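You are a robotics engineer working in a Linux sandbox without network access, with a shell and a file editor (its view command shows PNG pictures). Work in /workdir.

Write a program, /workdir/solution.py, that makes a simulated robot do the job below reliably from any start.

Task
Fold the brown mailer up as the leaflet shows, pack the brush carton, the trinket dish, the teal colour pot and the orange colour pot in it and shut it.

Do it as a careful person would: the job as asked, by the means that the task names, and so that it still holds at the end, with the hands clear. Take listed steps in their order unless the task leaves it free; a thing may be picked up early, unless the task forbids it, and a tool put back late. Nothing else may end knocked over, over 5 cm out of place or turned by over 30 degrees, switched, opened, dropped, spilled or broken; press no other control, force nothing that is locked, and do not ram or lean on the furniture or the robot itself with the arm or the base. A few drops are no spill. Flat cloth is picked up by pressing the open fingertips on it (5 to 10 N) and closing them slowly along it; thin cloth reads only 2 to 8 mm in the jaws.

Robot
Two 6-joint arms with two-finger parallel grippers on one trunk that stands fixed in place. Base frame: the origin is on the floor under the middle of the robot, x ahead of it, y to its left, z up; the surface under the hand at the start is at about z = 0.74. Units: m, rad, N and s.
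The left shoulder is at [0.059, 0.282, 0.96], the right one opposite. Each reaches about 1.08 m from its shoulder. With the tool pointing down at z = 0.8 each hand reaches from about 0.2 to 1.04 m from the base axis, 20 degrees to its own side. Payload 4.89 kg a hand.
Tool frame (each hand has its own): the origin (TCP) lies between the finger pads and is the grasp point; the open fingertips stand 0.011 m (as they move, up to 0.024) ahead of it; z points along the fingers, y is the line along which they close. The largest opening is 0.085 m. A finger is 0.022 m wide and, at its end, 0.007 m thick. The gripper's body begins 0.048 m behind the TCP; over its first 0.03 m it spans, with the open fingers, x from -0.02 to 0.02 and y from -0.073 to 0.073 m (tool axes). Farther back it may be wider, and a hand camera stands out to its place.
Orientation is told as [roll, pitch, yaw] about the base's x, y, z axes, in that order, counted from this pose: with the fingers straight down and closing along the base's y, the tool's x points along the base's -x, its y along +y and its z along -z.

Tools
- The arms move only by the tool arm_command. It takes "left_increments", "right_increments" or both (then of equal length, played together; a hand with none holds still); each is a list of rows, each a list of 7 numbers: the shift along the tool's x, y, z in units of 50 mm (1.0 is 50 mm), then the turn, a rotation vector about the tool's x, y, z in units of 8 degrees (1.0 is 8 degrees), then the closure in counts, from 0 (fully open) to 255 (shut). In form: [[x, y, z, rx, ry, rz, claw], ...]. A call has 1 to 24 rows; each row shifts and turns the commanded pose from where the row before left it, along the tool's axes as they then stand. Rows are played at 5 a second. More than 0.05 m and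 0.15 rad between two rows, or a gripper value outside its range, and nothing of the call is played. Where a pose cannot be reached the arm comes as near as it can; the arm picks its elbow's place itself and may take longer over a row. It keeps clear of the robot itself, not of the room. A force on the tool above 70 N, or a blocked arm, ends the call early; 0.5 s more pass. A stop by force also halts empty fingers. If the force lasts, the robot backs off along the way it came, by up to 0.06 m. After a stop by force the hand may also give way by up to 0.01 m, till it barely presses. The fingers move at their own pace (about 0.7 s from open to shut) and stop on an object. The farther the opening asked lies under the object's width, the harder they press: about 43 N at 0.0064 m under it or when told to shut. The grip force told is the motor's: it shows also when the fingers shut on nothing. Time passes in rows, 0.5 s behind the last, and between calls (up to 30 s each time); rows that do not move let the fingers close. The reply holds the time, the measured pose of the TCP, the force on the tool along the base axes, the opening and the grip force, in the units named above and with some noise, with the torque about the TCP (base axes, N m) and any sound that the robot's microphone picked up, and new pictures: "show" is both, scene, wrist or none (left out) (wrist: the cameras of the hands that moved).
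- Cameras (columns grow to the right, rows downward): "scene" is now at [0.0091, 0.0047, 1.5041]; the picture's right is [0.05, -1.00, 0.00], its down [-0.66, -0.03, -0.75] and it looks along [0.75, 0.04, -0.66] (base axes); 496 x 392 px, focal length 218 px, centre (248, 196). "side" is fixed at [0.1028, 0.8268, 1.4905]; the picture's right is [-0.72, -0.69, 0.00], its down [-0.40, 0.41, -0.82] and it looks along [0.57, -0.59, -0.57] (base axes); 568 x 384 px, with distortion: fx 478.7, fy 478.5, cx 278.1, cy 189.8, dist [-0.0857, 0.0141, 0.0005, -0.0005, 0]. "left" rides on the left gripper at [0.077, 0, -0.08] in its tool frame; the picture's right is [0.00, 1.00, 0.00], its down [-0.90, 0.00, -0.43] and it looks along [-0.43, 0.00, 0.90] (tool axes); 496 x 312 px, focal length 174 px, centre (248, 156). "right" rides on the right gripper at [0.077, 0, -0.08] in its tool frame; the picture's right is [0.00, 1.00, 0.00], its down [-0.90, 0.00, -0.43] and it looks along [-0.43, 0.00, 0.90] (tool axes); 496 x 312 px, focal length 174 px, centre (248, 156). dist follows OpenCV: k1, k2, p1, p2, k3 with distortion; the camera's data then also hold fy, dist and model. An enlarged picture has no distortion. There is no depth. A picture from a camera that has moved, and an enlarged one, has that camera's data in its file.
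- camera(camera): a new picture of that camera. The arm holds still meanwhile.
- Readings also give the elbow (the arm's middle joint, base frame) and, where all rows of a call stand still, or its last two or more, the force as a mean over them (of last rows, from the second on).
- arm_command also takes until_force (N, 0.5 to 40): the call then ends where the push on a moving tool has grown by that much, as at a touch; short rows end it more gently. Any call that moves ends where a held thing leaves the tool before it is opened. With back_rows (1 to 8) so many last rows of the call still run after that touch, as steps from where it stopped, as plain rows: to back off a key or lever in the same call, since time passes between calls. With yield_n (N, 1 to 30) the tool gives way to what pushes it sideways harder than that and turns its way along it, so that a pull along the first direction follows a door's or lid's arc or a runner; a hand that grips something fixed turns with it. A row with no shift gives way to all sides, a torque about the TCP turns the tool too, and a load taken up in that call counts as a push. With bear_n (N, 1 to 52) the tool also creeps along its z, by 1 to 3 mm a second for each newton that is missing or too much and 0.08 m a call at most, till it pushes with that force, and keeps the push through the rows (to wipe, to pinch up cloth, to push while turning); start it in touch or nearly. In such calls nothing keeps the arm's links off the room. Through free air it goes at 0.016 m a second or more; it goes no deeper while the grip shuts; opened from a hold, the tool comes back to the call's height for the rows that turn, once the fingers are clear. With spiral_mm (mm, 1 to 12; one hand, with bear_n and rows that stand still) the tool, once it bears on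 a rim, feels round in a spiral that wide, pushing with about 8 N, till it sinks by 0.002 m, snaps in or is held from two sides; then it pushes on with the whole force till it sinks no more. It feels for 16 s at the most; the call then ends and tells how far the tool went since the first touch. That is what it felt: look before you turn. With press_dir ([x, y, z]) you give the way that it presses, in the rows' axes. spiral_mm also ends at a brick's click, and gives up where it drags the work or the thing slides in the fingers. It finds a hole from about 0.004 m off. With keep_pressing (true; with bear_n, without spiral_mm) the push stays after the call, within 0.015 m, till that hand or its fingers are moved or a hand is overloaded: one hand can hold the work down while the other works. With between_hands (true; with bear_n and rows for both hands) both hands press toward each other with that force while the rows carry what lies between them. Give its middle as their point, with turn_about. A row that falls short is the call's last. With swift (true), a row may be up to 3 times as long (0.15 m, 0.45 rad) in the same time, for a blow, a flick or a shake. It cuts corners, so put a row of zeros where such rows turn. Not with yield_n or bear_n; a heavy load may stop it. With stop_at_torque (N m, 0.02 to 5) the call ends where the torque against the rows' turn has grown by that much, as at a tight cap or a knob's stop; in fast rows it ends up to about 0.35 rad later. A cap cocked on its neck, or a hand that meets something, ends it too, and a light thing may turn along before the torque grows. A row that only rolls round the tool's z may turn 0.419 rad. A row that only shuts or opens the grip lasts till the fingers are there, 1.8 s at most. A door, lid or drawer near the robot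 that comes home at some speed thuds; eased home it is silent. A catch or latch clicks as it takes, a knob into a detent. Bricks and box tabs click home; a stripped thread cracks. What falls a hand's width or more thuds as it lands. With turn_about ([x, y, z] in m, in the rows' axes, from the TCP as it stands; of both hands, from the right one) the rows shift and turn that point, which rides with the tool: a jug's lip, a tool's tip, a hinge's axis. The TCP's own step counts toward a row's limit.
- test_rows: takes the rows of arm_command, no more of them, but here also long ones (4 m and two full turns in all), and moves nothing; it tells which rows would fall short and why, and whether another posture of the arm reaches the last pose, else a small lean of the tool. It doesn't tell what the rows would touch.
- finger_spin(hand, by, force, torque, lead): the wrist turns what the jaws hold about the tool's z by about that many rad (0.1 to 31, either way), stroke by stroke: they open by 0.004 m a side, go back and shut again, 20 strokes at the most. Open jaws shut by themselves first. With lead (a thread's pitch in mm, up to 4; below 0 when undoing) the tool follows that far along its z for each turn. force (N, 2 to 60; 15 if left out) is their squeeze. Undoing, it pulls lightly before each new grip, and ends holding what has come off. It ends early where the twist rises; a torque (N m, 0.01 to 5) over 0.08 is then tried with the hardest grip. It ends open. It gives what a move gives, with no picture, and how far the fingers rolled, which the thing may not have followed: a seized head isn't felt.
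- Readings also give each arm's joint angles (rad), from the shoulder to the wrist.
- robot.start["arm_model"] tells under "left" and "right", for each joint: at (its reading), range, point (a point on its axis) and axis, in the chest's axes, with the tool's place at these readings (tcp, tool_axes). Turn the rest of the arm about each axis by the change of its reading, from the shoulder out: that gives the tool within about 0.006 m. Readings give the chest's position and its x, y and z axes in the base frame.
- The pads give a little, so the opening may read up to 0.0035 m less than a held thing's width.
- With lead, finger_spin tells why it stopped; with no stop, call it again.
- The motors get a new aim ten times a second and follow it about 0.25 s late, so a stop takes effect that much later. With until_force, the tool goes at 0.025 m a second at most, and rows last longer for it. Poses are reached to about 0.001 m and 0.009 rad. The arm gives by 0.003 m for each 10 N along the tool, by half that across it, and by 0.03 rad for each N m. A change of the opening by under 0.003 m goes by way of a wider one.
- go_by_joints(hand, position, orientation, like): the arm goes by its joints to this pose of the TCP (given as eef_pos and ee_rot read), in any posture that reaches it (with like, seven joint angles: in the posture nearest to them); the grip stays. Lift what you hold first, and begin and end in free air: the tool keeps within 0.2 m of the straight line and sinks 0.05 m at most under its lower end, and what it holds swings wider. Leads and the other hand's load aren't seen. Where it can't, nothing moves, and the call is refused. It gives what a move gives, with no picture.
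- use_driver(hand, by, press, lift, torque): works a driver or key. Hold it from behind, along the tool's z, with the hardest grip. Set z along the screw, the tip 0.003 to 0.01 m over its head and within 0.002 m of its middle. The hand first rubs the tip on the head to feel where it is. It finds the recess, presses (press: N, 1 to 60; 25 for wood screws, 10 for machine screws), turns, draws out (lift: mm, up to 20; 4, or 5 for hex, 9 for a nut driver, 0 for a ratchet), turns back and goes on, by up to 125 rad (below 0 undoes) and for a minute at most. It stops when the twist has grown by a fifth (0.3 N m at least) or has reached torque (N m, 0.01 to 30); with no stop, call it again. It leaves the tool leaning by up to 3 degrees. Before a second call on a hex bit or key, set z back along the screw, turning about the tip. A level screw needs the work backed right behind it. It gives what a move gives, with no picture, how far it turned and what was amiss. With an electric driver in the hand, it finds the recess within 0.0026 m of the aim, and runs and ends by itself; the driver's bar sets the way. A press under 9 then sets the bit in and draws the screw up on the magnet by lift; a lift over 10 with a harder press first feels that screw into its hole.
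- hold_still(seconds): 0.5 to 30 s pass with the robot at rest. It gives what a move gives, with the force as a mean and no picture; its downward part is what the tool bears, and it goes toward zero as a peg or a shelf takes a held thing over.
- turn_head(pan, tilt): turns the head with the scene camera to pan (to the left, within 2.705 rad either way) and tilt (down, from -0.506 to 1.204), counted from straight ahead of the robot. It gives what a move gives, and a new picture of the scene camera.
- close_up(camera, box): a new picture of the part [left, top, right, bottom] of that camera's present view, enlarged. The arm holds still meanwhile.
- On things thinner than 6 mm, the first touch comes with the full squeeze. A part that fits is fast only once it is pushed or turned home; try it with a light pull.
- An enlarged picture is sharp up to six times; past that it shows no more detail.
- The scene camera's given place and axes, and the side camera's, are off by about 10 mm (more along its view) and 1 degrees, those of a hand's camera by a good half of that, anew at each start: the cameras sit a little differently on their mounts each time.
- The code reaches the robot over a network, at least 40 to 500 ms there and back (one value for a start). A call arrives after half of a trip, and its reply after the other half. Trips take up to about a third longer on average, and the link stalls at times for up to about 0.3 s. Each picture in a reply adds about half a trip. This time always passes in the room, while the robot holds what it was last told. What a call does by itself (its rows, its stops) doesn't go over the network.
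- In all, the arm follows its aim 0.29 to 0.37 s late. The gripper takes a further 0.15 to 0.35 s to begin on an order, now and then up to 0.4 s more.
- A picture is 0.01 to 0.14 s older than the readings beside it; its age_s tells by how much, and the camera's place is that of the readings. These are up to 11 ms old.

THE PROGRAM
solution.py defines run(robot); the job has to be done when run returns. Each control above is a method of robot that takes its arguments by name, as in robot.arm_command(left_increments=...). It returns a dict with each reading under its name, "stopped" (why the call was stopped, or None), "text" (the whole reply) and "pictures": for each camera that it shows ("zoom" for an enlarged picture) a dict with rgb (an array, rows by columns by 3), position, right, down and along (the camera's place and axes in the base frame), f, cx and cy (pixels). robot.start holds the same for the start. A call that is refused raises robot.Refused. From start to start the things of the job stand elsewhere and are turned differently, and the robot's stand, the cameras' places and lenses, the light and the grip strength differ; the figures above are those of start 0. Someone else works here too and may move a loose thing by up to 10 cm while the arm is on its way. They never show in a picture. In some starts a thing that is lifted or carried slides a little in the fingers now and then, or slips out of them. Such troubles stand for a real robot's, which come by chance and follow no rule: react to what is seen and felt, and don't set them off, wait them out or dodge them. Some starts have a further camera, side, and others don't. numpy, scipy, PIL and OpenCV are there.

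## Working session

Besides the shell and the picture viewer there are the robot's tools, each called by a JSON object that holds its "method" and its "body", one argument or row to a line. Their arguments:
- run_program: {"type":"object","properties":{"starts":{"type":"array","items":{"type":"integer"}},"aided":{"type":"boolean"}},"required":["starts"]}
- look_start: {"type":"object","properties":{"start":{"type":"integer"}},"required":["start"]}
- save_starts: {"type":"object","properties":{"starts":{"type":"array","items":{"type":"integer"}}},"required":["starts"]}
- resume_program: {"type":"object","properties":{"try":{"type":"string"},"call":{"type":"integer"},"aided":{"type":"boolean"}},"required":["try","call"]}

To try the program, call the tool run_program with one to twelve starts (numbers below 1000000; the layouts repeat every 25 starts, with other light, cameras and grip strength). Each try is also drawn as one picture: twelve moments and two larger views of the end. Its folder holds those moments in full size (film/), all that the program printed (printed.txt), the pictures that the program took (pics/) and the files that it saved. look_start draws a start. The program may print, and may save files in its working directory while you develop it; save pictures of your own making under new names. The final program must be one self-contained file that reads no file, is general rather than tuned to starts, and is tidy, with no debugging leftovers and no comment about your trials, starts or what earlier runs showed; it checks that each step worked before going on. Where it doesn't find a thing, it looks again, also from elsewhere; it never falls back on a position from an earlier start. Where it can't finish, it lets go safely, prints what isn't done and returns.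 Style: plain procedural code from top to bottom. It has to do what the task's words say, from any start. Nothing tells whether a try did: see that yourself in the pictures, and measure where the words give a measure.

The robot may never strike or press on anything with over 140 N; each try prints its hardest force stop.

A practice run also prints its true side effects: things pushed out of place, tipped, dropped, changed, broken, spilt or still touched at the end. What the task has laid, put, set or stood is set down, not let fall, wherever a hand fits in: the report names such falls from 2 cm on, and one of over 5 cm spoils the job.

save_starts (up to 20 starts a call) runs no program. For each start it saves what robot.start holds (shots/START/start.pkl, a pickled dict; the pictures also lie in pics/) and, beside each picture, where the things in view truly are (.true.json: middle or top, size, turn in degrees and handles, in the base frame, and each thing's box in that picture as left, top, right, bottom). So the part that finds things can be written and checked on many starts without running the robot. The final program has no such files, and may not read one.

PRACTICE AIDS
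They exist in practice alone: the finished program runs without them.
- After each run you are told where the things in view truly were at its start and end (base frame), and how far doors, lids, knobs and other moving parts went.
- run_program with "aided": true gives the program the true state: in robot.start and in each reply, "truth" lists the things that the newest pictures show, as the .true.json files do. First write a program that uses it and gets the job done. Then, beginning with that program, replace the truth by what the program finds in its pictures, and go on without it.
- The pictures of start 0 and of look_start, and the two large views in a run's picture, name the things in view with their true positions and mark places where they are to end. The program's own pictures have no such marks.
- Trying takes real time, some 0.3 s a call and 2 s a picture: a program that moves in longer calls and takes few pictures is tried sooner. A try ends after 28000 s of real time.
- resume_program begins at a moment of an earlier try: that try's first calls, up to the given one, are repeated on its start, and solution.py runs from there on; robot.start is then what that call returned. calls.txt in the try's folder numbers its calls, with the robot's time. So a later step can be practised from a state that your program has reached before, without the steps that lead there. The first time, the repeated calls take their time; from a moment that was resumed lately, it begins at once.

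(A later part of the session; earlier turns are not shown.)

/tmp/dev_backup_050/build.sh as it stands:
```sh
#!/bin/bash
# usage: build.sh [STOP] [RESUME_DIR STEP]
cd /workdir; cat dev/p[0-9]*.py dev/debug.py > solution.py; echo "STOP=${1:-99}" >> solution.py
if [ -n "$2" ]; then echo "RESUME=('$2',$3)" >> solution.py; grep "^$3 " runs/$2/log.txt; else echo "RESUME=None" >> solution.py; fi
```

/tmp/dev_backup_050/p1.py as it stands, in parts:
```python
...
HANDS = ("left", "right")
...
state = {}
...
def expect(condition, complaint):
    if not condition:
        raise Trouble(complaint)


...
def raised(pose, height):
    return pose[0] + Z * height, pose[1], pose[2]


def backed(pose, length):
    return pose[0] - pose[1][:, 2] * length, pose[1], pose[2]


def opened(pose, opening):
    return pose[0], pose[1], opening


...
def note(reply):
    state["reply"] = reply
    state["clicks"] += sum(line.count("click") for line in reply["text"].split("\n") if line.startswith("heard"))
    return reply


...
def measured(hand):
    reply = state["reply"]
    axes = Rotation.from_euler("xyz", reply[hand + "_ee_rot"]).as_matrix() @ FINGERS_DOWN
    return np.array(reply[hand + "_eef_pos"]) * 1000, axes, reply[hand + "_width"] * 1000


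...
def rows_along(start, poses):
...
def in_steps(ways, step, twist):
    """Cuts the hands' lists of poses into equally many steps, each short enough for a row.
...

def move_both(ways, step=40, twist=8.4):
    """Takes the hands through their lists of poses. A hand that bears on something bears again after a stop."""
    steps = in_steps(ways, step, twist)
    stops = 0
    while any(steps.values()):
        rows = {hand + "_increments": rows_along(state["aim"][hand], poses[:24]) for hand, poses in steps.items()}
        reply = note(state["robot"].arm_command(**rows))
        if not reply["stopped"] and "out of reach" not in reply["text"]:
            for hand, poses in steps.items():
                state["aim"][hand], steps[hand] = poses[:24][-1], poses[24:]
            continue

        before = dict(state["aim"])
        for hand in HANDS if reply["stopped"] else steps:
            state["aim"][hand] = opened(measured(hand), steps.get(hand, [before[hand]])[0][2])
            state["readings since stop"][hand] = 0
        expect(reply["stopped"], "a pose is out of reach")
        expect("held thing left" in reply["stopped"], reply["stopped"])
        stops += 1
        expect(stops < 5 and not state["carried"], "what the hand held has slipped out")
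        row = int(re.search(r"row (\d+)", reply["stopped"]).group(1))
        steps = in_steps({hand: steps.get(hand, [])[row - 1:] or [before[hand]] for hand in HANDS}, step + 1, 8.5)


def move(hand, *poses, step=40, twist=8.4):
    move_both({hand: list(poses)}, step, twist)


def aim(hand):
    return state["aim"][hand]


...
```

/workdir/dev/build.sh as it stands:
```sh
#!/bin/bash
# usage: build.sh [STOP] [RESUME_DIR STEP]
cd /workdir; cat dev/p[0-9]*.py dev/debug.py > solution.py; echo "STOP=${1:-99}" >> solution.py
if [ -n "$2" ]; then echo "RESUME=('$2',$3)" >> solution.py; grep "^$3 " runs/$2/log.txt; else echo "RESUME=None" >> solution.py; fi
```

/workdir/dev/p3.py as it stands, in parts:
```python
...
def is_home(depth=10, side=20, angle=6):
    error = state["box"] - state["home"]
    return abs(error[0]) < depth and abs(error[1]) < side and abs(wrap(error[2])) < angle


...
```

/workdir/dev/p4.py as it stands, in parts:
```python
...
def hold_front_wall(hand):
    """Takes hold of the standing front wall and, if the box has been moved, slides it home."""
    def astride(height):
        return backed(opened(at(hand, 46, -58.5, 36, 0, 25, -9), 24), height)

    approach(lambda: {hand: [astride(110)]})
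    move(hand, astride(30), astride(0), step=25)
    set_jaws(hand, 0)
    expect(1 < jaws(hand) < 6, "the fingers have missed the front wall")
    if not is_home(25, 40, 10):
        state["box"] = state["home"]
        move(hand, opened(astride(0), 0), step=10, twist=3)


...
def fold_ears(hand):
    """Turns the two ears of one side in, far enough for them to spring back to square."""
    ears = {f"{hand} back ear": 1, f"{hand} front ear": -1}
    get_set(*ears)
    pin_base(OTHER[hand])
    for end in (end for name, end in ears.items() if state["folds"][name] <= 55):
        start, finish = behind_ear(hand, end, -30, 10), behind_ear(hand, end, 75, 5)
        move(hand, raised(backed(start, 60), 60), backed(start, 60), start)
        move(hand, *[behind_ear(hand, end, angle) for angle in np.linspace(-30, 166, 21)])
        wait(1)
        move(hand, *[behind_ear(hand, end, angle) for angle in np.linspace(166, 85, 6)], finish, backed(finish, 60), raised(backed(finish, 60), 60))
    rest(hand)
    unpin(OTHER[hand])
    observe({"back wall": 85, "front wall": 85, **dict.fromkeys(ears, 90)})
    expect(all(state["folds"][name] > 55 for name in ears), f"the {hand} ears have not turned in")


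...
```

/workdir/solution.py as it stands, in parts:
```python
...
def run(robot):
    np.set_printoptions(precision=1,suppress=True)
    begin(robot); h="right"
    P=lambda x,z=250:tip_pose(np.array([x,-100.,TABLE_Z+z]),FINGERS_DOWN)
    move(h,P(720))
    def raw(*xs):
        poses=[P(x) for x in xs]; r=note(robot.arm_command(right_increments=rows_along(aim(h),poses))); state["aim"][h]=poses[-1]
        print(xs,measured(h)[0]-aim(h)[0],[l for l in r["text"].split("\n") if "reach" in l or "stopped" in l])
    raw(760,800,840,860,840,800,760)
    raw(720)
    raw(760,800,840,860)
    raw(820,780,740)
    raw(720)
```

{"method": "run_program", "body": {
  "starts": [0]
}}

```text
start 0: the program ran to its end; ended at 11 s after 6 calls; force stops 0; side effects: none; picture: runs/050_start0/film.png
truly, at the start (base frame, m): brown mailer middle [0.752, 0.048, 0.741], turned -94.0 degrees; brush carton middle [0.725, 0.344, 0.749], turned -128.0 degrees; brown mailer inside top [0.756, 0.048, 0.742], turned -94.0 degrees; trinket dish middle [0.946, 0.316, 0.75], turned -110.0 degrees; colour pot middle [0.817, -0.344, 0.75], turned -179.0 degrees; colour pot middle [0.821, -0.221, 0.75], turned -159.0 degrees; brown mailer left inner wall middle [0.764, 0.224, 0.741], turned to 0.0 degrees (shut 90.0, open 0.0); brown mailer left wall top middle [0.762, 0.195, 0.741], turned to 0.0 degrees (shut 90.0, open 0.0); brown mailer left front ear middle [0.679, 0.167, 0.741], turned to -0.0 degrees (shut 90.0, open 0.0); brown mailer left outer wall middle [0.76, 0.166, 0.741], turned to -0.0 degrees (shut 90.0, open 0.0); brass thumb nut middle [0.83, 0.415, 0.746], turned -90.0 degrees; brown mailer left back ear middle [0.841, 0.155, 0.741], turned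 to 0.0 degrees (shut 90.0, open 0.0); letter d block middle [0.68, 0.505, 0.76], turned 94.0 degrees; letter a block middle [0.74, 0.505, 0.76], turned -85.0 degrees; brown mailer right inner wall middle [0.739, -0.128, 0.741], turned to 0.0 degrees (shut 90.0, open 0.0); brown mailer right wall top middle [0.741, -0.099, 0.741], turned to 0.0 degrees (shut 90.0, open 0.0)
truly, at the end (base frame, m): brown mailer middle [0.752, 0.048, 0.741], turned -94.0 degrees; brush carton middle [0.725, 0.344, 0.749], turned -128.0 degrees; brown mailer inside top [0.756, 0.048, 0.742], turned -94.0 degrees; trinket dish middle [0.946, 0.316, 0.75], turned -110.0 degrees; colour pot middle [0.817, -0.344, 0.75], turned -179.0 degrees; colour pot middle [0.821, -0.221, 0.75], turned -159.0 degrees; brown mailer right wall top middle [0.741, -0.099, 0.741], turned to 0.0 degrees (shut 90.0, open 0.0); brown mailer right inner wall middle [0.739, -0.128, 0.741], turned to 0.0 degrees (shut 90.0, open 0.0); brown mailer right outer wall middle [0.743, -0.07, 0.741], turned to 0.0 degrees (shut 90.0, open 0.0); brown mailer right front ear middle [0.662, -0.059, 0.741], turned to -0.0 degrees (shut 90.0, open 0.0); brown mailer left inner wall middle [0.764, 0.224, 0.741], turned to 0.0 degrees (shut 90.0, open 0.0); brown mailer left wall top middle [0.762, 0.195, 0.741], turned to 0.0 degrees (shut 90.0, open 0.0); brown mailer right back ear middle [0.825, -0.07, 0.741], turned to 0.0 degrees (shut 90.0, open 0.0); brown mailer left front ear middle [0.679, 0.167, 0.741], turned to -0.0 degrees (shut 90.0, open 0.0); brown mailer left outer wall middle [0.76, 0.166, 0.741], turned to -0.0 degrees (shut 90.0, open 0.0); brown mailer front wall middle [0.669, 0.054, 0.741], turned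 to 0.0 degrees (shut 90.0, open 0.0)
truly, parts that move: brown mailer left inner wall turns from 90 (shut) to 0 (open) degrees: 0 at the start, 0 to 0 on the way, 0 at the end; brown mailer left wall top turns from 90 (shut) to 0 (open) degrees: 0 at the start, 0 to 0 on the way, 0 at the end; brown mailer left front ear turns from 90 (shut) to 0 (open) degrees: -0 at the start, -0 to -0 on the way, -0 at the end; brown mailer left outer wall turns from 90 (shut) to 0 (open) degrees: -0 at the start, -0 to -0 on the way, -0 at the end; brown mailer left back ear turns from 90 (shut) to 0 (open) degrees: 0 at the start, 0 to 0 on the way, 0 at the end; brown mailer right inner wall turns from 90 (shut) to 0 (open) degrees: 0 at the start, 0 to 0 on the way, 0 at the end; brown mailer right wall top turns from 90 (shut) to 0 (open) degrees: 0 at the start, 0 to 0 on the way, 0 at the end; brown mailer right outer wall turns from 90 (shut) to 0 (open) degrees: 0 at the start, 0 to 0 on the way, 0 at the end
(760, 800, 840, 860, 840, 800, 760) [-0.1  0.7 -0.6] []
(720,) [ 0.3  0.1 -0.3] []
(760, 800, 840, 860) [ 0.3  0.4 -0.2] []
(820, 780, 740) [ 0.8 -0.4 -0.9] []
(720,) [0.5 0.8 0. ] []
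```

```bash
cd /workdir && sed -i 's/raw(760,800,840,860,840,800,760)/raw(760,800,840,880,920,950,920,880,840,800,760)/; s/raw(760,800,840,860)/raw(760,800,840,880,920,950)/; s/raw(820,780,740)/raw(910,870,830,790,750)/' solution.py
```

```text
(no output)
```

{"method": "run_program", "body": {
  "starts": [0]
}}

```text
start 0: the program ran to its end; ended at 9 s after 6 calls; force stops 0; side effects: none; picture: runs/051_start0/film.png
truly, at the start (base frame, m): brown mailer middle [0.752, 0.048, 0.741], turned -94.0 degrees; brush carton middle [0.725, 0.344, 0.749], turned -128.0 degrees; brown mailer inside top [0.756, 0.048, 0.742], turned -94.0 degrees; trinket dish middle [0.946, 0.316, 0.75], turned -110.0 degrees; colour pot middle [0.817, -0.344, 0.75], turned -179.0 degrees; colour pot middle [0.821, -0.221, 0.75], turned -159.0 degrees; brown mailer left inner wall middle [0.764, 0.224, 0.741], turned to 0.0 degrees (shut 90.0, open 0.0); brown mailer left wall top middle [0.762, 0.195, 0.741], turned to 0.0 degrees (shut 90.0, open 0.0); brown mailer left front ear middle [0.679, 0.167, 0.741], turned to -0.0 degrees (shut 90.0, open 0.0); brown mailer left outer wall middle [0.76, 0.166, 0.741], turned to -0.0 degrees (shut 90.0, open 0.0); brass thumb nut middle [0.83, 0.415, 0.746], turned -90.0 degrees; brown mailer left back ear middle [0.841, 0.155, 0.741], turned to 0.0 degrees (shut 90.0, open 0.0); letter d block middle [0.68, 0.505, 0.76], turned 94.0 degrees; letter a block middle [0.74, 0.505, 0.76], turned -85.0 degrees; brown mailer right inner wall middle [0.739, -0.128, 0.741], turned to 0.0 degrees (shut 90.0, open 0.0); brown mailer right wall top middle [0.741, -0.099, 0.741], turned to 0.0 degrees (shut 90.0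, open 0.0)
truly, at the end (base frame, m): brown mailer middle [0.752, 0.048, 0.741], turned -94.0 degrees; brush carton middle [0.725, 0.344, 0.749], turned -128.0 degrees; brown mailer inside top [0.756, 0.048, 0.742], turned -94.0 degrees; trinket dish middle [0.946, 0.316, 0.75], turned -110.0 degrees; colour pot middle [0.817, -0.344, 0.75], turned -179.0 degrees; colour pot middle [0.821, -0.221, 0.75], turned -159.0 degrees; brown mailer right front ear middle [0.662, -0.059, 0.741], turned to -0.0 degrees (shut 90.0, open 0.0); brown mailer left inner wall middle [0.764, 0.224, 0.741], turned to 0.0 degrees (shut 90.0, open 0.0); brown mailer right wall top middle [0.741, -0.099, 0.741], turned to 0.0 degrees (shut 90.0, open 0.0); brown mailer right inner wall middle [0.739, -0.128, 0.741], turned to 0.0 degrees (shut 90.0, open 0.0); brown mailer right outer wall middle [0.743, -0.07, 0.741], turned to 0.0 degrees (shut 90.0, open 0.0); brown mailer left wall top middle [0.762, 0.195, 0.741], turned to 0.0 degrees (shut 90.0, open 0.0); brown mailer left front ear middle [0.679, 0.167, 0.741], turned to -0.0 degrees (shut 90.0, open 0.0); brown mailer left outer wall middle [0.76, 0.166, 0.741], turned to -0.0 degrees (shut 90.0, open 0.0); brown mailer front wall middle [0.669, 0.054, 0.741], turned to 0.0 degrees (shut 90.0, open 0.0); brass thumb nut middle [0.83, 0.415, 0.746], turned -90.0 degrees
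truly, parts that move: brown mailer left inner wall turns from 90 (shut) to 0 (open) degrees: 0 at the start, 0 to 0 on the way, 0 at the end; brown mailer left wall top turns from 90 (shut) to 0 (open) degrees: 0 at the start, 0 to 0 on the way, 0 at the end; brown mailer left front ear turns from 90 (shut) to 0 (open) degrees: -0 at the start, -0 to -0 on the way, -0 at the end; brown mailer left outer wall turns from 90 (shut) to 0 (open) degrees: -0 at the start, -0 to -0 on the way, -0 at the end; brown mailer left back ear turns from 90 (shut) to 0 (open) degrees: 0 at the start, 0 to 0 on the way, 0 at the end; brown mailer right inner wall turns from 90 (shut) to 0 (open) degrees: 0 at the start, 0 to 0 on the way, 0 at the end; brown mailer right wall top turns from 90 (shut) to 0 (open) degrees: 0 at the start, 0 to 0 on the way, 0 at the end; brown mailer right outer wall turns from 90 (shut) to 0 (open) degrees: 0 at the start, 0 to 0 on the way, 0 at the end
(760, 800, 840, 880, 920, 950, 920, 880, 840, 800, 760) [112.1   0.7  -1.7] ['right hand out of reach, approached as far as the arm can: row 4 (row 4: joint 3 at its end (1 is at the shoulder); short by 0.007 m and 0.0 rad)']
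(720,) [112.5  -0.6  -2. ] []
(760, 800, 840, 880, 920, 950) [-75.9  -0.4  -1.5] ['right hand out of reach, approached as far as the arm can: row 2 (row 2: joint 3 at its end (1 is at the shoulder); short by 0.038 m and 0.0 rad)']
(910, 870, 830, 790, 750) [-75.6  -1.2  -3.5] []
(720,) [-75.4  -0.7  -3.7] []
```

```bash
cd /workdir/dev && cat > ed.py <<'E'
def sub(f,*pairs):
    s=open('/workdir/dev/'+f).read()
    for a,b in pairs:
        assert s.count(a)==1,(f,a,s.count(a)); s=s.replace(a,b)
    open('/workdir/dev/'+f,'w').write(s)
def between(f,a,b,new):
    s=open('/workdir/dev/'+f).read(); i=s.index(a); j=s.index(b,i) if b else len(s)
    open('/workdir/dev/'+f,'w').write(s[:i]+new+s[j:])
E
python3 - <<'E'
from ed import *
between('p1.py','def move_both','def move(','''def reset_aim(hand):
    state["aim"][hand] = opened(measured(hand), aim(hand)[2])
    state["readings since stop"][hand] = 0


def move_both(ways, step=40, twist=8.4):
    """Takes the hands through their lists of poses, past any that they nearly reach. After a stop each takes up its aim again."""
    steps = in_steps(ways, step, twist)
    stops = 0
    while any(steps.values()):
        rows = {hand + "_increments": rows_along(aim(hand), poses[:24]) for hand, poses in steps.items()}
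        reply = note(state["robot"].arm_command(**rows))
        shortfalls = re.findall(r"(left|right) hand out of reach.*?row (\\d+).*?short by ([\\d.]+) m and ([\\d.]+) rad", reply["text"])
        last_rows = re.findall(r"row (\\d+)", reply["stopped"] or "") + [row for _, row, _, _ in shortfalls]
        played = min(map(int, last_rows), default=24)
        for hand, poses in steps.items():
            state["aim"][hand], steps[hand] = poses[:played][-1], poses[played:]
        remaining = {hand: [aim(hand)] + steps.get(hand, []) for hand in HANDS}
        for hand in HANDS if reply["stopped"] else [hand for hand, *_ in shortfalls]:
            reset_aim(hand)
        expect(all(float(far) < 0.02 and float(angle) < 0.1 for _, _, far, angle in shortfalls), "a pose is out of reach")
        if reply["stopped"]:
            stops += 1
            expect("held thing left" in reply["stopped"], reply["stopped"])
            expect(stops < 5 and not state["carried"], "what the hand held has slipped out")
            steps = in_steps(remaining, step + 1, 8.5)
        elif shortfalls:
            steps = in_steps(steps, step + 1, 8.5)


''')
s=open('p4.py').read().replace('is_home(25, 40, 10)','is_home(7, 12, 3)').replace('raised(backed(start, 60), 60), backed','raised(backed(start, 60), 40), backed'); open('p4.py','w').write(s)
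E
grep -h "out of reach" ../runs/046_start6/*.txt | head -3 | cut -c1-420; ls ../runs/046_start6 | head -30 | tr '\n' ' '
```

```text
   !! #86 steer:889  left hand out of reach, approached as far as the arm can: row 3 (row 3: the arm would meet the other arm; short by 0.005 m and 0.0 rad)
   XX #86 a pose is out of reach [0.0, 0.2] [-0.5  0.2 -0.4] [-0.6  0.1 -0.8]
   TT a pose is out of reach
calls.txt film film.png log.txt obs01.pkl obs02.pkl obs03.pkl obs04.pkl pics printed.txt solution.py state00.pkl state01.pkl state02.pkl state02r.pkl 
```

```bash
cd /workdir/dev && python3 - <<'E'
from ed import *
between('p1.py','        shortfalls = re','def move(','''        short = [hand for hand in steps if f"{hand} hand out of reach" in reply["text"]]
        shortfalls = re.findall(r"row (\\d+):.*?short by ([\\d.]+) m and ([\\d.]+) rad", reply["text"])
        last_rows = re.findall(r"row (\\d+)", reply["stopped"] or "") + [row for row, _, _ in shortfalls]
        played = min(map(int, last_rows), default=24)
        for hand, poses in steps.items():
            state["aim"][hand], steps[hand] = poses[:played][-1], poses[played:]
        remaining = {hand: [aim(hand)] + steps.get(hand, []) for hand in HANDS}
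        for hand in HANDS if reply["stopped"] else short:
            reset_aim(hand)
        expect(sum(float(far) < 0.02 and float(angle) < 0.1 for _, far, angle in shortfalls) >= len(short), "a pose is out of reach")
        if reply["stopped"]:
            stops += 1
            expect("held thing left" in reply["stopped"], reply["stopped"])
            expect(stops < 5 and not state["carried"], "what the hand held has slipped out")
            steps = in_steps(remaining, step + 1, 8.5)
        elif short:
            steps = in_steps(steps, step + 1, 8.5)


''')
E
./build.sh; python3 -c "import sys; sys.path.insert(0,'/workdir'); import solution"
```

```text
(no output)
```

{"method": "run_program", "body": {
  "starts": [2,3,4,6,8,9,10,11],
  "aided": true
}}

```text
start 2: the program ran to its end; ended at 855 s after 553 calls; force stops 0; side effects: none; picture: runs/052_start2/film.png
truly, at the start (base frame, m): brown mailer middle [0.772, -0.011, 0.741], turned -91.0 degrees; brush carton middle [0.738, 0.332, 0.749], turned 83.0 degrees; brown mailer inside top [0.776, -0.011, 0.742], turned -91.0 degrees; trinket dish middle [0.951, 0.301, 0.75], turned 9.0 degrees; colour pot middle [0.649, -0.206, 0.75], turned 171.0 degrees; colour pot middle [1.017, -0.181, 0.75], turned 29.0 degrees; brown mailer right front ear middle [0.688, -0.122, 0.741], turned to -0.0 degrees (shut 90.0, open 0.0); pouring collar middle [0.69, -0.45, 0.746], turned -90.0 degrees; brown mailer right inner wall middle [0.768, -0.187, 0.741], turned to 0.0 degrees (shut 90.0, open 0.0); brown mailer left inner wall middle [0.776, 0.165, 0.741], turned to 0.0 degrees (shut 90.0, open 0.0); brown mailer right wall top middle [0.769, -0.158, 0.741], turned to 0.0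 degrees (shut 90.0, open 0.0); brown mailer left wall top middle [0.775, 0.136, 0.741], turned to 0.0 degrees (shut 90.0, open 0.0); brown mailer left front ear middle [0.693, 0.104, 0.741], turned to -0.0 degrees (shut 90.0, open 0.0); brown mailer right outer wall middle [0.769, -0.129, 0.741], turned to -0.0 degrees (shut 90.0, open 0.0); brass thumb nut middle [0.83, 0.415, 0.746], turned -90.0 degrees; letter d block middle [0.68, 0.505, 0.76], turned 94.0 degrees
truly, at the end (base frame, m): brown mailer middle [0.664, 0.002, 0.741], turned -91.0 degrees; brush carton middle [0.703, 0.023, 0.751], turned -90.0 degrees; trinket dish middle [0.655, 0.02, 0.752], turned 8.0 degrees; colour pot middle [0.688, -0.047, 0.752], turned 171.0 degrees; colour pot middle [0.645, -0.048, 0.752], turned 27.0 degrees; letter d block middle [0.68, 0.505, 0.76], turned 94.0 degrees; pouring collar middle [0.69, -0.45, 0.746], turned -90.0 degrees; plaster cup model middle [0.685, -0.545, 0.766], turned -90.0 degrees; letter e block middle [0.68, 0.555, 0.76], turned -93.0 degrees; letter h block middle [0.68, 0.605, 0.76], turned -87.0 degrees; letter a block middle [0.74, 0.505, 0.76], turned -85.0 degrees; letter m block middle [0.74, 0.555, 0.76], turned -92.0 degrees; foot ring middle [0.69, -0.63, 0.745], turned -90.0 degrees; type tray middle [0.71, 0.605, 0.745], turned -90.0 degrees; letter a block middle [0.68, 0.655, 0.76], turned -94.0 degrees; mould key middle [0.785, -0.423, 0.748], turned -90.0 degrees
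truly, parts that move: brown mailer right front ear turns from 90 (shut) to 0 (open) degrees: -0 at the start, -48.6 to 164.3 on the way, 89.5 at the end; brown mailer right inner wall turns from 90 (shut) to 0 (open) degrees: 0 at the start, 0 to 108.1 on the way, 90.4 at the end; brown mailer left inner wall turns from 90 (shut) to 0 (open) degrees: 0 at the start, 0 to 98.2 on the way, 90.4 at the end; brown mailer right wall top turns from 90 (shut) to 0 (open) degrees: 0 at the start, 0 to 101.8 on the way, 88.8 at the end; brown mailer left wall top turns from 90 (shut) to 0 (open) degrees: 0 at the start, 0 to 97.9 on the way, 88.9 at the end; brown mailer left front ear turns from 90 (shut) to 0 (open) degrees: -0 at the start, -48.6 to 169.1 on the way, 89.5 at the end; brown mailer right outer wall turns from 90 (shut) to 0 (open) degrees: -0 at the start, -0 to 90.6 on the way, 89.5 at the end; brown mailer front wall turns from 90 (shut) to 0 (open) degrees: 0 at the start, 0 to 157.9 on the way, 86 at the end
The mailer is folded, packed and shut.

start 3: the program ran to its end; ended at 854 s after 612 calls; force stops 0; side effects: none; picture: runs/052_start3/film.png
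truly, at the start (base frame, m): brown mailer middle [0.86, -0.097, 0.741], turned 88.0 degrees; brush carton middle [0.964, 0.169, 0.749], turned 20.0 degrees; brown mailer inside top [0.856, -0.097, 0.742], turned 88.0 degrees; trinket dish middle [0.889, 0.25, 0.75], turned -95.0 degrees; colour pot middle [1.023, -0.34, 0.75], turned -57.0 degrees; colour pot middle [0.831, -0.352, 0.75], turned 15.0 degrees; pouring collar middle [0.74, -0.55, 0.746], turned -90.0 degrees; mould key middle [0.835, -0.523, 0.748], turned -90.0 degrees; plaster cup model middle [0.735, -0.645, 0.766], turned -90.0 degrees; brown mailer left lid wing middle [0.69, -0.193, 0.741], turned to 0.0 degrees (shut 90.0, open 0.0); brown mailer left inner wall middle [0.854, -0.273, 0.741], turned to 0.0 degrees (shut 90.0, open 0.0); mould key middle [0.89, -0.518, 0.748], turned -90.0 degrees; brown mailer left back ear middle [0.775, -0.207, 0.741], turned to 0.0 degrees (shut 90.0, open 0.0); brown mailer left wall top middle [0.855, -0.244, 0.741], turned to 0.0 degrees (shut 90.0, open 0.0); brown mailer right lid wing middle [0.697, 0.012, 0.741], turned to 0.0 degrees (shut 90.0, open 0.0); brown mailer left outer wall middle [0.856, -0.215, 0.741], turned to -0.0 degrees (shut 90.0, open 0.0)
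truly, at the end (base frame, m): brown mailer middle [0.712, -0.041, 0.741], turned -89.0 degrees; brush carton middle [0.745, -0.021, 0.751], turned -89.0 degrees; brown mailer inside top [0.716, -0.041, 0.742], turned -89.0 degrees; trinket dish middle [0.699, -0.023, 0.752], turned -49.0 degrees; colour pot middle [0.735, -0.09, 0.752], turned -54.0 degrees; colour pot middle [0.693, -0.092, 0.752], turned 18.0 degrees; letter d block middle [0.73, 0.405, 0.76], turned 94.0 degrees; letter e block middle [0.73, 0.455, 0.76], turned -93.0 degrees; letter h block middle [0.73, 0.505, 0.76], turned -87.0 degrees; letter a block middle [0.73, 0.555, 0.76], turned -94.0 degrees; pouring collar middle [0.74, -0.55, 0.746], turned -90.0 degrees; type tray middle [0.76, 0.505, 0.745], turned -90.0 degrees; letter a block middle [0.79, 0.405, 0.76], turned -85.0 degrees; letter m block middle [0.79, 0.455, 0.76], turned -92.0 degrees; letter k block middle [0.79, 0.505, 0.76], turned -86.0 degrees; letter d block middle [0.79, 0.555, 0.76], turned 87.0 degrees
truly, parts that move: brown mailer left lid wing turns from 90 (shut) to 0 (open) degrees: 0 at the start, -0.2 to 163 on the way, 93.3 at the end; brown mailer left inner wall turns from 90 (shut) to 0 (open) degrees: 0 at the start, 0 to 107.2 on the way, 90.6 at the end; brown mailer left back ear turns from 90 (shut) to 0 (open) degrees: 0 at the start, -38 to 162.7 on the way, 89.5 at the end; brown mailer left wall top turns from 90 (shut) to 0 (open) degrees: 0 at the start, 0 to 94.4 on the way, 88.6 at the end; brown mailer right lid wing turns from 90 (shut) to 0 (open) degrees: 0 at the start, 0 to 165.7 on the way, 96.1 at the end; brown mailer left outer wall turns from 90 (shut) to 0 (open) degrees: -0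 at the start, -0.2 to 90.5 on the way, 89.5 at the end; brown mailer back wall turns from 90 (shut) to 0 (open) degrees: -0 at the start, -0.3 to 154.9 on the way, 85.5 at the end; brown mailer lid turns from 90 (shut) to 0 (open) degrees: -0 at the start, -8.8 to 93.7 on the way, 93.7 at the end
fold_side: the left wall has not locked
The mailer is folded, packed and shut.

start 4: the program ran to its end; ended at 876 s after 562 calls; force stops 0; side effects: none; picture: runs/052_start4/film.png
truly, at the start (base frame, m): brown mailer middle [0.76, -0.075, 0.741], turned -75.0 degrees; brush carton middle [0.714, 0.27, 0.749], turned 12.0 degrees; brown mailer inside top [0.764, -0.074, 0.742], turned -75.0 degrees; trinket dish middle [0.842, 0.175, 0.75], turned 93.0 degrees; colour pot middle [0.829, -0.419, 0.75], turned 110.0 degrees; colour pot middle [0.957, -0.272, 0.75], turned -134.0 degrees; pouring collar middle [0.69, -0.55, 0.746], turned -90.0 degrees; mould key middle [0.785, -0.523, 0.748], turned -90.0 degrees; mould key middle [0.84, -0.518, 0.748], turned -90.0 degrees; plaster cup model middle [0.685, -0.645, 0.766], turned -90.0 degrees; brown mailer right front ear middle [0.712, -0.205, 0.741], turned to -0.0 degrees (shut 90.0, open 0.0); brown mailer right inner wall middle [0.807, -0.245, 0.741], turned to 0.0 degrees (shut 90.0, open 0.0); brown mailer left inner wall middle [0.713, 0.095, 0.741], turned to 0.0 degrees (shut 90.0, open 0.0); brown mailer left front ear middle [0.652, 0.012, 0.741], turned to -0.0 degrees (shut 90.0, open 0.0); brown mailer left wall top middle [0.721, 0.067, 0.741], turned to 0.0 degrees (shut 90.0, open 0.0); brown mailer right wall top middle [0.799, -0.217, 0.741], turned to 0.0 degrees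 (shut 90.0, open 0.0)
truly, at the end (base frame, m): brown mailer middle [0.663, -0.035, 0.741], turned -90.0 degrees; brush carton middle [0.697, -0.015, 0.751], turned -90.0 degrees; brown mailer inside top [0.667, -0.035, 0.742], turned -90.0 degrees; trinket dish middle [0.649, -0.017, 0.752], turned 93.0 degrees; colour pot middle [0.643, -0.085, 0.752], turned -136.0 degrees; letter d block middle [0.68, 0.405, 0.76], turned 94.0 degrees; letter e block middle [0.68, 0.455, 0.76], turned -93.0 degrees; letter h block middle [0.68, 0.505, 0.76], turned -87.0 degrees; letter a block middle [0.68, 0.555, 0.76], turned -94.0 degrees; pouring collar middle [0.69, -0.55, 0.746], turned -90.0 degrees; type tray middle [0.71, 0.505, 0.745], turned -90.0 degrees; letter a block middle [0.74, 0.405, 0.76], turned -85.0 degrees; letter m block middle [0.74, 0.455, 0.76], turned -92.0 degrees; letter k block middle [0.74, 0.505, 0.76], turned -86.0 degrees; letter d block middle [0.74, 0.555, 0.76], turned 87.0 degrees; plaster cup model middle [0.685, -0.645, 0.766], turned -90.0 degrees
truly, parts that move: brown mailer right front ear turns from 90 (shut) to 0 (open) degrees: -0 at the start, -50.4 to 160.8 on the way, 89.5 at the end; brown mailer right inner wall turns from 90 (shut) to 0 (open) degrees: 0 at the start, 0 to 93.2 on the way, 87.8 at the end; brown mailer left inner wall turns from 90 (shut) to 0 (open) degrees: 0 at the start, 0 to 105.1 on the way, 91.1 at the end; brown mailer left front ear turns from 90 (shut) to 0 (open) degrees: -0 at the start, -50.4 to 169.7 on the way, 89.5 at the end; brown mailer left wall top turns from 90 (shut) to 0 (open) degrees: 0 at the start, 0 to 102.2 on the way, 88.1 at the end; brown mailer right wall top turns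 from 90 (shut) to 0 (open) degrees: 0 at the start, 0 to 103.1 on the way, 91.4 at the end; brown mailer front wall turns from 90 (shut) to 0 (open) degrees: 0 at the start, 0 to 158.2 on the way, 86.3 at the end; brown mailer left outer wall turns from 90 (shut) to 0 (open) degrees: -0 at the start, -0.2 to 90.7 on the way, 89.5 at the end
fold_side: the left wall has not closed over the ears
The mailer is folded, packed and shut.

start 6: the program ran to its end; ended at 1001 s after 528 calls; force stops 0; side effects: none; picture: runs/052_start6/film.png
truly, at the start (base frame, m): brown mailer middle [0.814, -0.205, 0.741], turned 14.0 degrees; brush carton middle [0.745, 0.205, 0.749], turned 147.0 degrees; brown mailer inside top [0.813, -0.201, 0.742], turned 14.0 degrees; trinket dish middle [0.987, 0.155, 0.75], turned -74.0 degrees; colour pot middle [0.956, -0.345, 0.75], turned 148.0 degrees; colour pot middle [0.767, -0.437, 0.75], turned -58.0 degrees; brown mailer left inner wall middle [0.643, -0.247, 0.741], turned to -0.0 degrees (shut 90.0, open 0.0); brown mailer left wall top middle [0.671, -0.24, 0.741], turned to -0.0 degrees (shut 90.0, open 0.0); brown mailer left front ear middle [0.724, -0.311, 0.741], turned to -0.0 degrees (shut 90.0, open 0.0); brown mailer left outer wall middle [0.699, -0.233, 0.741], turned to -0.0 degrees (shut 90.0, open 0.0); brown mailer left back ear middle [0.685, -0.153, 0.741], turned to 0.0 degrees (shut 90.0, open 0.0); brown mailer tuck flap middle [0.756, 0.032, 0.741], turned to -0.0 degrees (shut 90.0, open 0.0); letter d block middle [0.73, 0.405, 0.76], turned 94.0 degrees; pouring collar middle [0.74, -0.55, 0.746], turned -90.0 degrees; brown mailer front wall middle [0.834, -0.285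, 0.741], turned to 0.0 degrees (shut 90.0, open 0.0); letter a block middle [0.79, 0.405, 0.76], turned -85.0 degrees
truly, at the end (base frame, m): brown mailer middle [0.711, -0.041, 0.741], turned -90.0 degrees; brush carton middle [0.741, 0.28, 0.749], turned -180.0 degrees; brown mailer inside top [0.715, -0.041, 0.742], turned -90.0 degrees; trinket dish middle [0.972, 0.212, 0.75], turned -74.0 degrees; colour pot middle [0.956, -0.345, 0.75], turned 148.0 degrees; colour pot middle [0.767, -0.437, 0.75], turned -58.0 degrees; brown mailer right lid wing middle [0.773, -0.143, 0.852], turned to 0.2 degrees (shut 90.0, open 0.0); brown mailer left lid wing middle [0.772, 0.062, 0.852], turned to 0.4 degrees (shut 90.0, open 0.0); brown mailer right wall top middle [0.711, -0.165, 0.786], turned to 25.8 degrees (shut 90.0, open 0.0); brown mailer right inner wall middle [0.711, -0.141, 0.798], turned to 81.0 degrees (shut 90.0, open 0.0); brown mailer left wall top middle [0.711, 0.048, 0.795], turned to 91.5 degrees (shut 90.0, open 0.0); brown mailer right outer wall middle [0.711, -0.148, 0.762], turned to 51.9 degrees (shut 90.0, open 0.0); brown mailer left outer wall middle [0.711, 0.05, 0.768], turned to 89.5 degrees (shut 90.0, open 0.0); brown mailer left front ear middle [0.678, 0.048, 0.767], turned to 89.5 degrees (shut 90.0, open 0.0); brown mailer right front ear middle [0.679, -0.128, 0.767], turned to 92.8 degrees (shut 90.0, open 0.0); brown mailer left inner wall middle [0.711, 0.045, 0.768], turned to 87.7 degrees (shut 90.0, open 0.0)
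truly, parts that move: brown mailer left inner wall turns from 90 (shut) to 0 (open) degrees: -0 at the start, -0 to 92.4 on the way, 87.7 at the end; brown mailer left wall top turns from 90 (shut) to 0 (open) degrees: -0 at the start, -0 to 102.6 on the way, 91.5 at the end; brown mailer left front ear turns from 90 (shut) to 0 (open) degrees: -0 at the start, -51.3 to 164.4 on the way, 89.5 at the end; brown mailer left outer wall turns from 90 (shut) to 0 (open) degrees: -0 at the start, -0.2 to 90.5 on the way, 89.5 at the end; brown mailer left back ear turns from 90 (shut) to 0 (open) degrees: 0 at the start, -42.7 to 164.6 on the way, 89.5 at the end; brown mailer tuck flap turns from 90 (shut) to 0 (open) degrees: -0 at the start, -0 to 0.1 on the way, 0.1 at the end; brown mailer front wall turns from 90 (shut) to 0 (open) degrees: 0 at the start, 0 to 158.5 on the way, 87.8 at the end; brown mailer back wall turns from 90 (shut) to 0 (open) degrees: -0 at the start, -0.2 to 156 on the way, 86.8 at the end
fold_side: the right wall has not locked
fold_side: the right wall has not locked
fold_side: the right wall has not locked
TROUBLE the right wall has not locked

start 8: the program ran to its end; ended at 729 s after 418 calls; force stops 0; side effects: none; picture: runs/052_start8/film.png
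truly, at the start (base frame, m): brown mailer middle [0.753, 0.037, 0.741], turned -68.0 degrees; brush carton middle [0.693, 0.293, 0.749], turned -168.0 degrees; brown mailer inside top [0.756, 0.039, 0.742], turned -68.0 degrees; trinket dish middle [0.867, 0.286, 0.75], turned 145.0 degrees; colour pot middle [0.718, -0.225, 0.75], turned 85.0 degrees; colour pot middle [0.91, -0.166, 0.75], turned -49.0 degrees; mould key middle [0.785, -0.423, 0.748], turned -90.0 degrees; pouring collar middle [0.69, -0.45, 0.746], turned -90.0 degrees; mould key middle [0.84, -0.418, 0.748], turned -90.0 degrees; plaster cup model middle [0.685, -0.545, 0.766], turned -90.0 degrees; mould key middle [0.895, -0.424, 0.748], turned -90.0 degrees; brown mailer right inner wall middle [0.82, -0.126, 0.741], turned to 0.0 degrees (shut 90.0, open 0.0); brown mailer right front ear middle [0.72, -0.098, 0.741], turned to -0.0 degrees (shut 90.0, open 0.0); mould key middle [0.95, -0.42, 0.748], turned -90.0 degrees; brown mailer right wall top middle [0.809, -0.099, 0.741], turned to 0.0 degrees (shut 90.0, open 0.0); brown mailer left inner wall middle [0.686, 0.2, 0.741], turned to 0.0 degrees (shut 90.0, open 0.0)
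truly, at the end (base frame, m): brown mailer middle [0.664, 0.003, 0.741], turned -90.0 degrees; brush carton middle [0.693, 0.293, 0.749], turned -168.0 degrees; brown mailer inside top [0.668, 0.003, 0.742], turned -90.0 degrees; trinket dish middle [0.867, 0.286, 0.75], turned 145.0 degrees; colour pot middle [0.735, -0.271, 0.75], turned 85.0 degrees; colour pot middle [0.91, -0.166, 0.75], turned -49.0 degrees; brown mailer right lid wing middle [0.726, -0.1, 0.852], turned to 0.1 degrees (shut 90.0, open 0.0); brown mailer left lid wing middle [0.726, 0.105, 0.852], turned to 0.6 degrees (shut 90.0, open 0.0); brown mailer left wall top middle [0.665, 0.128, 0.786], turned to 26.8 degrees (shut 90.0, open 0.0); brown mailer left inner wall middle [0.664, 0.104, 0.799], turned to 76.3 degrees (shut 90.0, open 0.0); brown mailer right inner wall middle [0.663, -0.173, 0.741], turned to -0.0 degrees (shut 90.0, open 0.0); brown mailer right wall top middle [0.664, -0.144, 0.741], turned to 0.1 degrees (shut 90.0, open 0.0); brown mailer left outer wall middle [0.664, 0.11, 0.762], turned to 51.7 degrees (shut 90.0, open 0.0); brown mailer right front ear middle [0.631, -0.085, 0.768], turned to 92.2 degrees (shut 90.0, open 0.0); brown mailer left front ear middle [0.631, 0.091, 0.768], turned to 91.3 degrees (shut 90.0, open 0.0); brown mailer right outer wall middle [0.664, -0.115, 0.741], turned to 0.0 degrees (shut 90.0, open 0.0)
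truly, parts that move: brown mailer right inner wall turns from 90 (shut) to 0 (open) degrees: 0 at the start, 0 to 0 on the way, -0 at the end; brown mailer right front ear turns from 90 (shut) to 0 (open) degrees: -0 at the start, -49.6 to 165 on the way, 92.2 at the end; brown mailer right wall top turns from 90 (shut) to 0 (open) degrees: 0 at the start, 0 to 0.2 on the way, 0.1 at the end; brown mailer left inner wall turns from 90 (shut) to 0 (open) degrees: 0 at the start, 0 to 128.4 on the way, 76.3 at the end; brown mailer left outer wall turns from 90 (shut) to 0 (open) degrees: -0 at the start, -0.2 to 90.5 on the way, 51.7 at the end; brown mailer back wall turns from 90 (shut) to 0 (open) degrees: -0 at the start, -0.2 to 155.7 on the way, 86.6 at the end; brown mailer front wall turns from 90 (shut) to 0 (open) degrees: 0 at the start, 0 to 158.1 on the way, 86.6 at the end; brown mailer left back ear turns from 90 (shut) to 0 (open) degrees: 0 at the start, -41.8 to 164.2 on the way, 93.5 at the end
fold_side: the left wall has not locked
fold_side: the left wall has not locked
fold_side: the left wall has not locked
TROUBLE the left wall has not locked

start 9: the program ran to its end; ended at 935 s after 560 calls; force stops 0; side effects: none; picture: runs/052_start9/film.png
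truly, at the start (base frame, m): brown mailer middle [0.782, -0.054, 0.741], turned -102.0 degrees; brush carton middle [0.701, 0.192, 0.749], turned 79.0 degrees; brown mailer inside top [0.786, -0.055, 0.742], turned -102.0 degrees; trinket dish middle [0.8, 0.307, 0.75], turned -8.0 degrees; colour pot middle [0.862, -0.215, 0.75], turned 172.0 degrees; colour pot middle [0.884, -0.294, 0.75], turned -117.0 degrees; letter d block middle [0.68, 0.505, 0.76], turned 94.0 degrees; letter a block middle [0.74, 0.505, 0.76], turned -85.0 degrees; brass thumb nut middle [0.83, 0.415, 0.746], turned -90.0 degrees; pouring collar middle [0.69, -0.45, 0.746], turned -90.0 degrees; mould key middle [0.785, -0.423, 0.748], turned -90.0 degrees; letter e block middle [0.68, 0.555, 0.76], turned -93.0 degrees; plaster cup model middle [0.685, -0.545, 0.766], turned -90.0 degrees; letter m block middle [0.74, 0.555, 0.76], turned -92.0 degrees; mould key middle [0.84, -0.418, 0.748], turned -90.0 degrees; brown mailer left front ear middle [0.727, 0.074, 0.741], turned to -0.0 degrees (shut 90.0, open 0.0)
truly, at the end (base frame, m): brown mailer middle [0.662, 0.0, 0.741], turned -91.0 degrees; brush carton middle [0.698, 0.021, 0.751], turned -91.0 degrees; brown mailer inside top [0.666, 0.0, 0.742], turned -91.0 degrees; trinket dish middle [0.649, 0.019, 0.752], turned -9.0 degrees; colour pot middle [0.683, -0.049, 0.752], turned 170.0 degrees; colour pot middle [0.642, -0.049, 0.752], turned -118.0 degrees; letter d block middle [0.68, 0.505, 0.76], turned 94.0 degrees; pouring collar middle [0.69, -0.45, 0.746], turned -90.0 degrees; plaster cup model middle [0.685, -0.545, 0.766], turned -90.0 degrees; letter e block middle [0.68, 0.555, 0.76], turned -93.0 degrees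; letter a block middle [0.74, 0.505, 0.76], turned -85.0 degrees; letter h block middle [0.68, 0.605, 0.76], turned -87.0 degrees; letter m block middle [0.74, 0.555, 0.76], turned -92.0 degrees; foot ring middle [0.69, -0.63, 0.745], turned -90.0 degrees; type tray middle [0.71, 0.605, 0.745], turned -90.0 degrees; letter a block middle [0.68, 0.655, 0.76], turned -94.0 degrees
truly, parts that move: brown mailer left front ear turns from 90 (shut) to 0 (open) degrees: -0 at the start, -44.3 to 166.1 on the way, 89.5 at the end; brown mailer front wall turns from 90 (shut) to 0 (open) degrees: 0 at the start, 0 to 156.8 on the way, 86 at the end; brown mailer back wall turns from 90 (shut) to 0 (open) degrees: -0 at the start, -0.2 to 153.7 on the way, 86 at the end; brown mailer right outer wall turns from 90 (shut) to 0 (open) degrees: -0 at the start, -0.1 to 90.5 on the way, 89.5 at the end; brown mailer right front ear turns from 90 (shut) to 0 (open) degrees: -0 at the start, -44.3 to 161.5 on the way, 89.5 at the end; brown mailer left outer wall turns from 90 (shut) to 0 (open) degrees: 0 at the start, -0.2 to 90.7 on the way, 89.5 at the end; brown mailer right wall top turns from 90 (shut) to 0 (open) degrees: 0 at the start, 0 to 101.1 on the way, 88.5 at the end; brown mailer right back ear turns from 90 (shut) to 0 (open) degrees: -0 at the start, -32.7 to 166.5 on the way, 89.5 at the end
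The mailer is folded, packed and shut.

start 10: the program ran to its end; ended at 893 s after 550 calls; force stops 0; side effects: none; picture: runs/052_start10/film.png
truly, at the start (base frame, m): brown mailer middle [0.758, 0.024, 0.741], turned -81.0 degrees; brush carton middle [0.773, 0.344, 0.749], turned 72.0 degrees; brown mailer inside top [0.762, 0.024, 0.742], turned -81.0 degrees; trinket dish middle [0.874, 0.377, 0.75], turned -134.0 degrees; colour pot middle [1.034, -0.131, 0.75], turned 56.0 degrees; colour pot middle [0.721, -0.253, 0.75], turned -22.0 degrees; brown mailer right front ear middle [0.695, -0.1, 0.741], turned to -0.0 degrees (shut 90.0, open 0.0); brown mailer front wall middle [0.676, 0.011, 0.741], turned to 0.0 degrees (shut 90.0, open 0.0); brown mailer right inner wall middle [0.785, -0.15, 0.741], turned to 0.0 degrees (shut 90.0, open 0.0); brown mailer right wall top middle [0.781, -0.122, 0.741], turned to 0.0 degrees (shut 90.0, open 0.0); brown mailer right outer wall middle [0.776, -0.093, 0.741], turned to 0.0 degrees (shut 90.0, open 0.0); brown mailer left front ear middle [0.661, 0.123, 0.741], turned to -0.0 degrees (shut 90.0, open 0.0); brown mailer left inner wall middle [0.731, 0.198, 0.741], turned to 0.0 degrees (shut 90.0, open 0.0); brown mailer left wall top middle [0.736, 0.169, 0.741], turned to 0.0 degrees (shut 90.0, open 0.0); pouring collar middle [0.74, -0.4, 0.746], turned -90.0 degrees; brown mailer left outer wall middle [0.74, 0.14, 0.741], turned to -0.0 degrees (shut 90.0, open 0.0)
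truly, at the end (base frame, m): brown mailer middle [0.715, 0.023, 0.741], turned -89.0 degrees; brush carton middle [0.748, 0.048, 0.751], turned -88.0 degrees; brown mailer inside top [0.719, 0.023, 0.742], turned -89.0 degrees; trinket dish middle [0.701, 0.041, 0.752], turned -134.0 degrees; colour pot middle [0.736, -0.024, 0.752], turned 61.0 degrees; colour pot middle [0.694, -0.027, 0.752], turned -22.0 degrees; plaster cup model middle [0.735, -0.495, 0.766], turned -90.0 degrees; pouring collar middle [0.74, -0.4, 0.746], turned -90.0 degrees; letter d block middle [0.73, 0.555, 0.76], turned 94.0 degrees; foot ring middle [0.74, -0.58, 0.745], turned -90.0 degrees; letter a block middle [0.79, 0.555, 0.76], turned -85.0 degrees; letter m block middle [0.79, 0.605, 0.76], turned -92.0 degrees; mould key middle [0.835, -0.373, 0.748], turned -90.0 degrees; type tray middle [0.76, 0.655, 0.745], turned -90.0 degrees; brown mailer left front ear middle [0.679, 0.111, 0.768], turned to 89.5 degrees (shut 90.0, open 0.0); brown mailer left wall top middle [0.713, 0.112, 0.795], turned to 91.9 degrees (shut 90.0, open 0.0)
truly, parts that move: brown mailer right front ear turns from 90 (shut) to 0 (open) degrees: -0 at the start, -46.7 to 165.2 on the way, 89.5 at the end; brown mailer front wall turns from 90 (shut) to 0 (open) degrees: 0 at the start, 0 to 157.4 on the way, 86.1 at the end; brown mailer right inner wall turns from 90 (shut) to 0 (open) degrees: 0 at the start, 0 to 92.2 on the way, 87.5 at the end; brown mailer right wall top turns from 90 (shut) to 0 (open) degrees: 0 at the start, 0 to 102.5 on the way, 91.8 at the end; brown mailer right outer wall turns from 90 (shut) to 0 (open) degrees: 0 at the start, -0.1 to 90.6 on the way, 89.5 at the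 end; brown mailer left front ear turns from 90 (shut) to 0 (open) degrees: -0 at the start, -46.7 to 163.2 on the way, 89.5 at the end; brown mailer left inner wall turns from 90 (shut) to 0 (open) degrees: 0 at the start, 0 to 92.4 on the way, 87.3 at the end; brown mailer left wall top turns from 90 (shut) to 0 (open) degrees: 0 at the start, 0 to 102 on the way, 91.9 at the end
The mailer is folded, packed and shut.

start 11: the program ran to its end; ended at 753 s after 461 calls; force stops 0; side effects: none; picture: runs/052_start11/film.png
truly, at the start (base frame, m): brown mailer middle [0.8, 0.021, 0.741], turned 144.0 degrees; brush carton middle [0.977, 0.278, 0.749], turned -171.0 degrees; brown mailer inside top [0.797, 0.018, 0.742], turned 144.0 degrees; trinket dish middle [0.871, 0.229, 0.75], turned -143.0 degrees; colour pot middle [0.865, -0.387, 0.75], turned 134.0 degrees; colour pot middle [0.893, -0.287, 0.75], turned -119.0 degrees; brown mailer tuck flap middle [0.656, -0.176, 0.741], turned to -0.0 degrees (shut 90.0, open 0.0); brown mailer right lid wing middle [0.619, -0.053, 0.741], turned to 0.0 degrees (shut 90.0, open 0.0); brown mailer lid middle [0.703, -0.112, 0.741], turned to -0.0 degrees (shut 90.0, open 0.0); letter a block middle [0.73, 0.605, 0.76], turned -94.0 degrees; brown mailer left lid wing middle [0.785, -0.174, 0.741], turned to 0.0 degrees (shut 90.0, open 0.0); letter h block middle [0.73, 0.555, 0.76], turned -87.0 degrees; letter e block middle [0.73, 0.505, 0.76], turned -93.0 degrees; brown mailer right back ear middle [0.661, 0.022, 0.741], turned to 0.0 degrees (shut 90.0, open 0.0)
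truly, at the end (base frame, m): brown mailer middle [0.712, -0.03, 0.741], turned -89.0 degrees; brush carton middle [0.943, 0.3, 0.749], turned -180.0 degrees; brown mailer inside top [0.716, -0.03, 0.742], turned -89.0 degrees; trinket dish middle [0.831, 0.259, 0.75], turned -144.0 degrees; colour pot middle [0.865, -0.387, 0.75], turned 134.0 degrees; colour pot middle [0.893, -0.287, 0.75], turned -119.0 degrees; brown mailer right lid wing middle [0.775, -0.132, 0.852], turned to 0.0 degrees (shut 90.0, open 0.0); brown mailer left lid wing middle [0.772, 0.073, 0.852], turned to 0.5 degrees (shut 90.0, open 0.0); brown mailer left wall top middle [0.71, 0.095, 0.786], turned to 26.1 degrees (shut 90.0, open 0.0); brown mailer left inner wall middle [0.711, 0.072, 0.8], turned to 76.1 degrees (shut 90.0, open 0.0); brown mailer right inner wall middle [0.714, -0.207, 0.741], turned to -0.0 degrees (shut 90.0, open 0.0); brown mailer right wall top middle [0.714, -0.178, 0.741], turned to 0.2 degrees (shut 90.0, open 0.0); brown mailer left outer wall middle [0.71, 0.077, 0.762], turned to 51.2 degrees (shut 90.0, open 0.0); brown mailer right front ear middle [0.68, -0.118, 0.768], turned to 92.5 degrees (shut 90.0, open 0.0); brown mailer left front ear middle [0.678, 0.056, 0.768], turned to 93.7 degrees (shut 90.0, open 0.0); brown mailer right outer wall middle [0.713, -0.148, 0.741], turned to 0.0 degrees (shut 90.0, open 0.0)
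truly, parts that move: brown mailer tuck flap turns from 90 (shut) to 0 (open) degrees: -0 at the start, -0 to 0.1 on the way, 0.1 at the end; brown mailer right lid wing turns from 90 (shut) to 0 (open) degrees: 0 at the start, -0.4 to 0 on the way, 0 at the end; brown mailer lid turns from 90 (shut) to 0 (open) degrees: -0 at the start, -2.5 to 2.3 on the way, 0.7 at the end; brown mailer left lid wing turns from 90 (shut) to 0 (open) degrees: 0 at the start, 0 to 0.9 on the way, 0.5 at the end; brown mailer right back ear turns from 90 (shut) to 0 (open) degrees: 0 at the start, -45.8 to 163.1 on the way, 92.1 at the end; brown mailer back wall turns from 90 (shut) to 0 (open) degrees: -0 at the start, -0.2 to 156.8 on the way, 86.8 at the end; brown mailer right outer wall turns from 90 (shut) to 0 (open) degrees: -0 at the start, -0.1 to 0.5 on the way, 0 at the end; brown mailer right wall top turns from 90 (shut) to 0 (open) degrees: -0 at the start, -0 to 0.2 on the way, 0.2 at the end
fold_side: the left wall has not locked
fold_side: the left wall has not locked
fold_side: the left wall has not locked
TROUBLE the left wall has not locked
```

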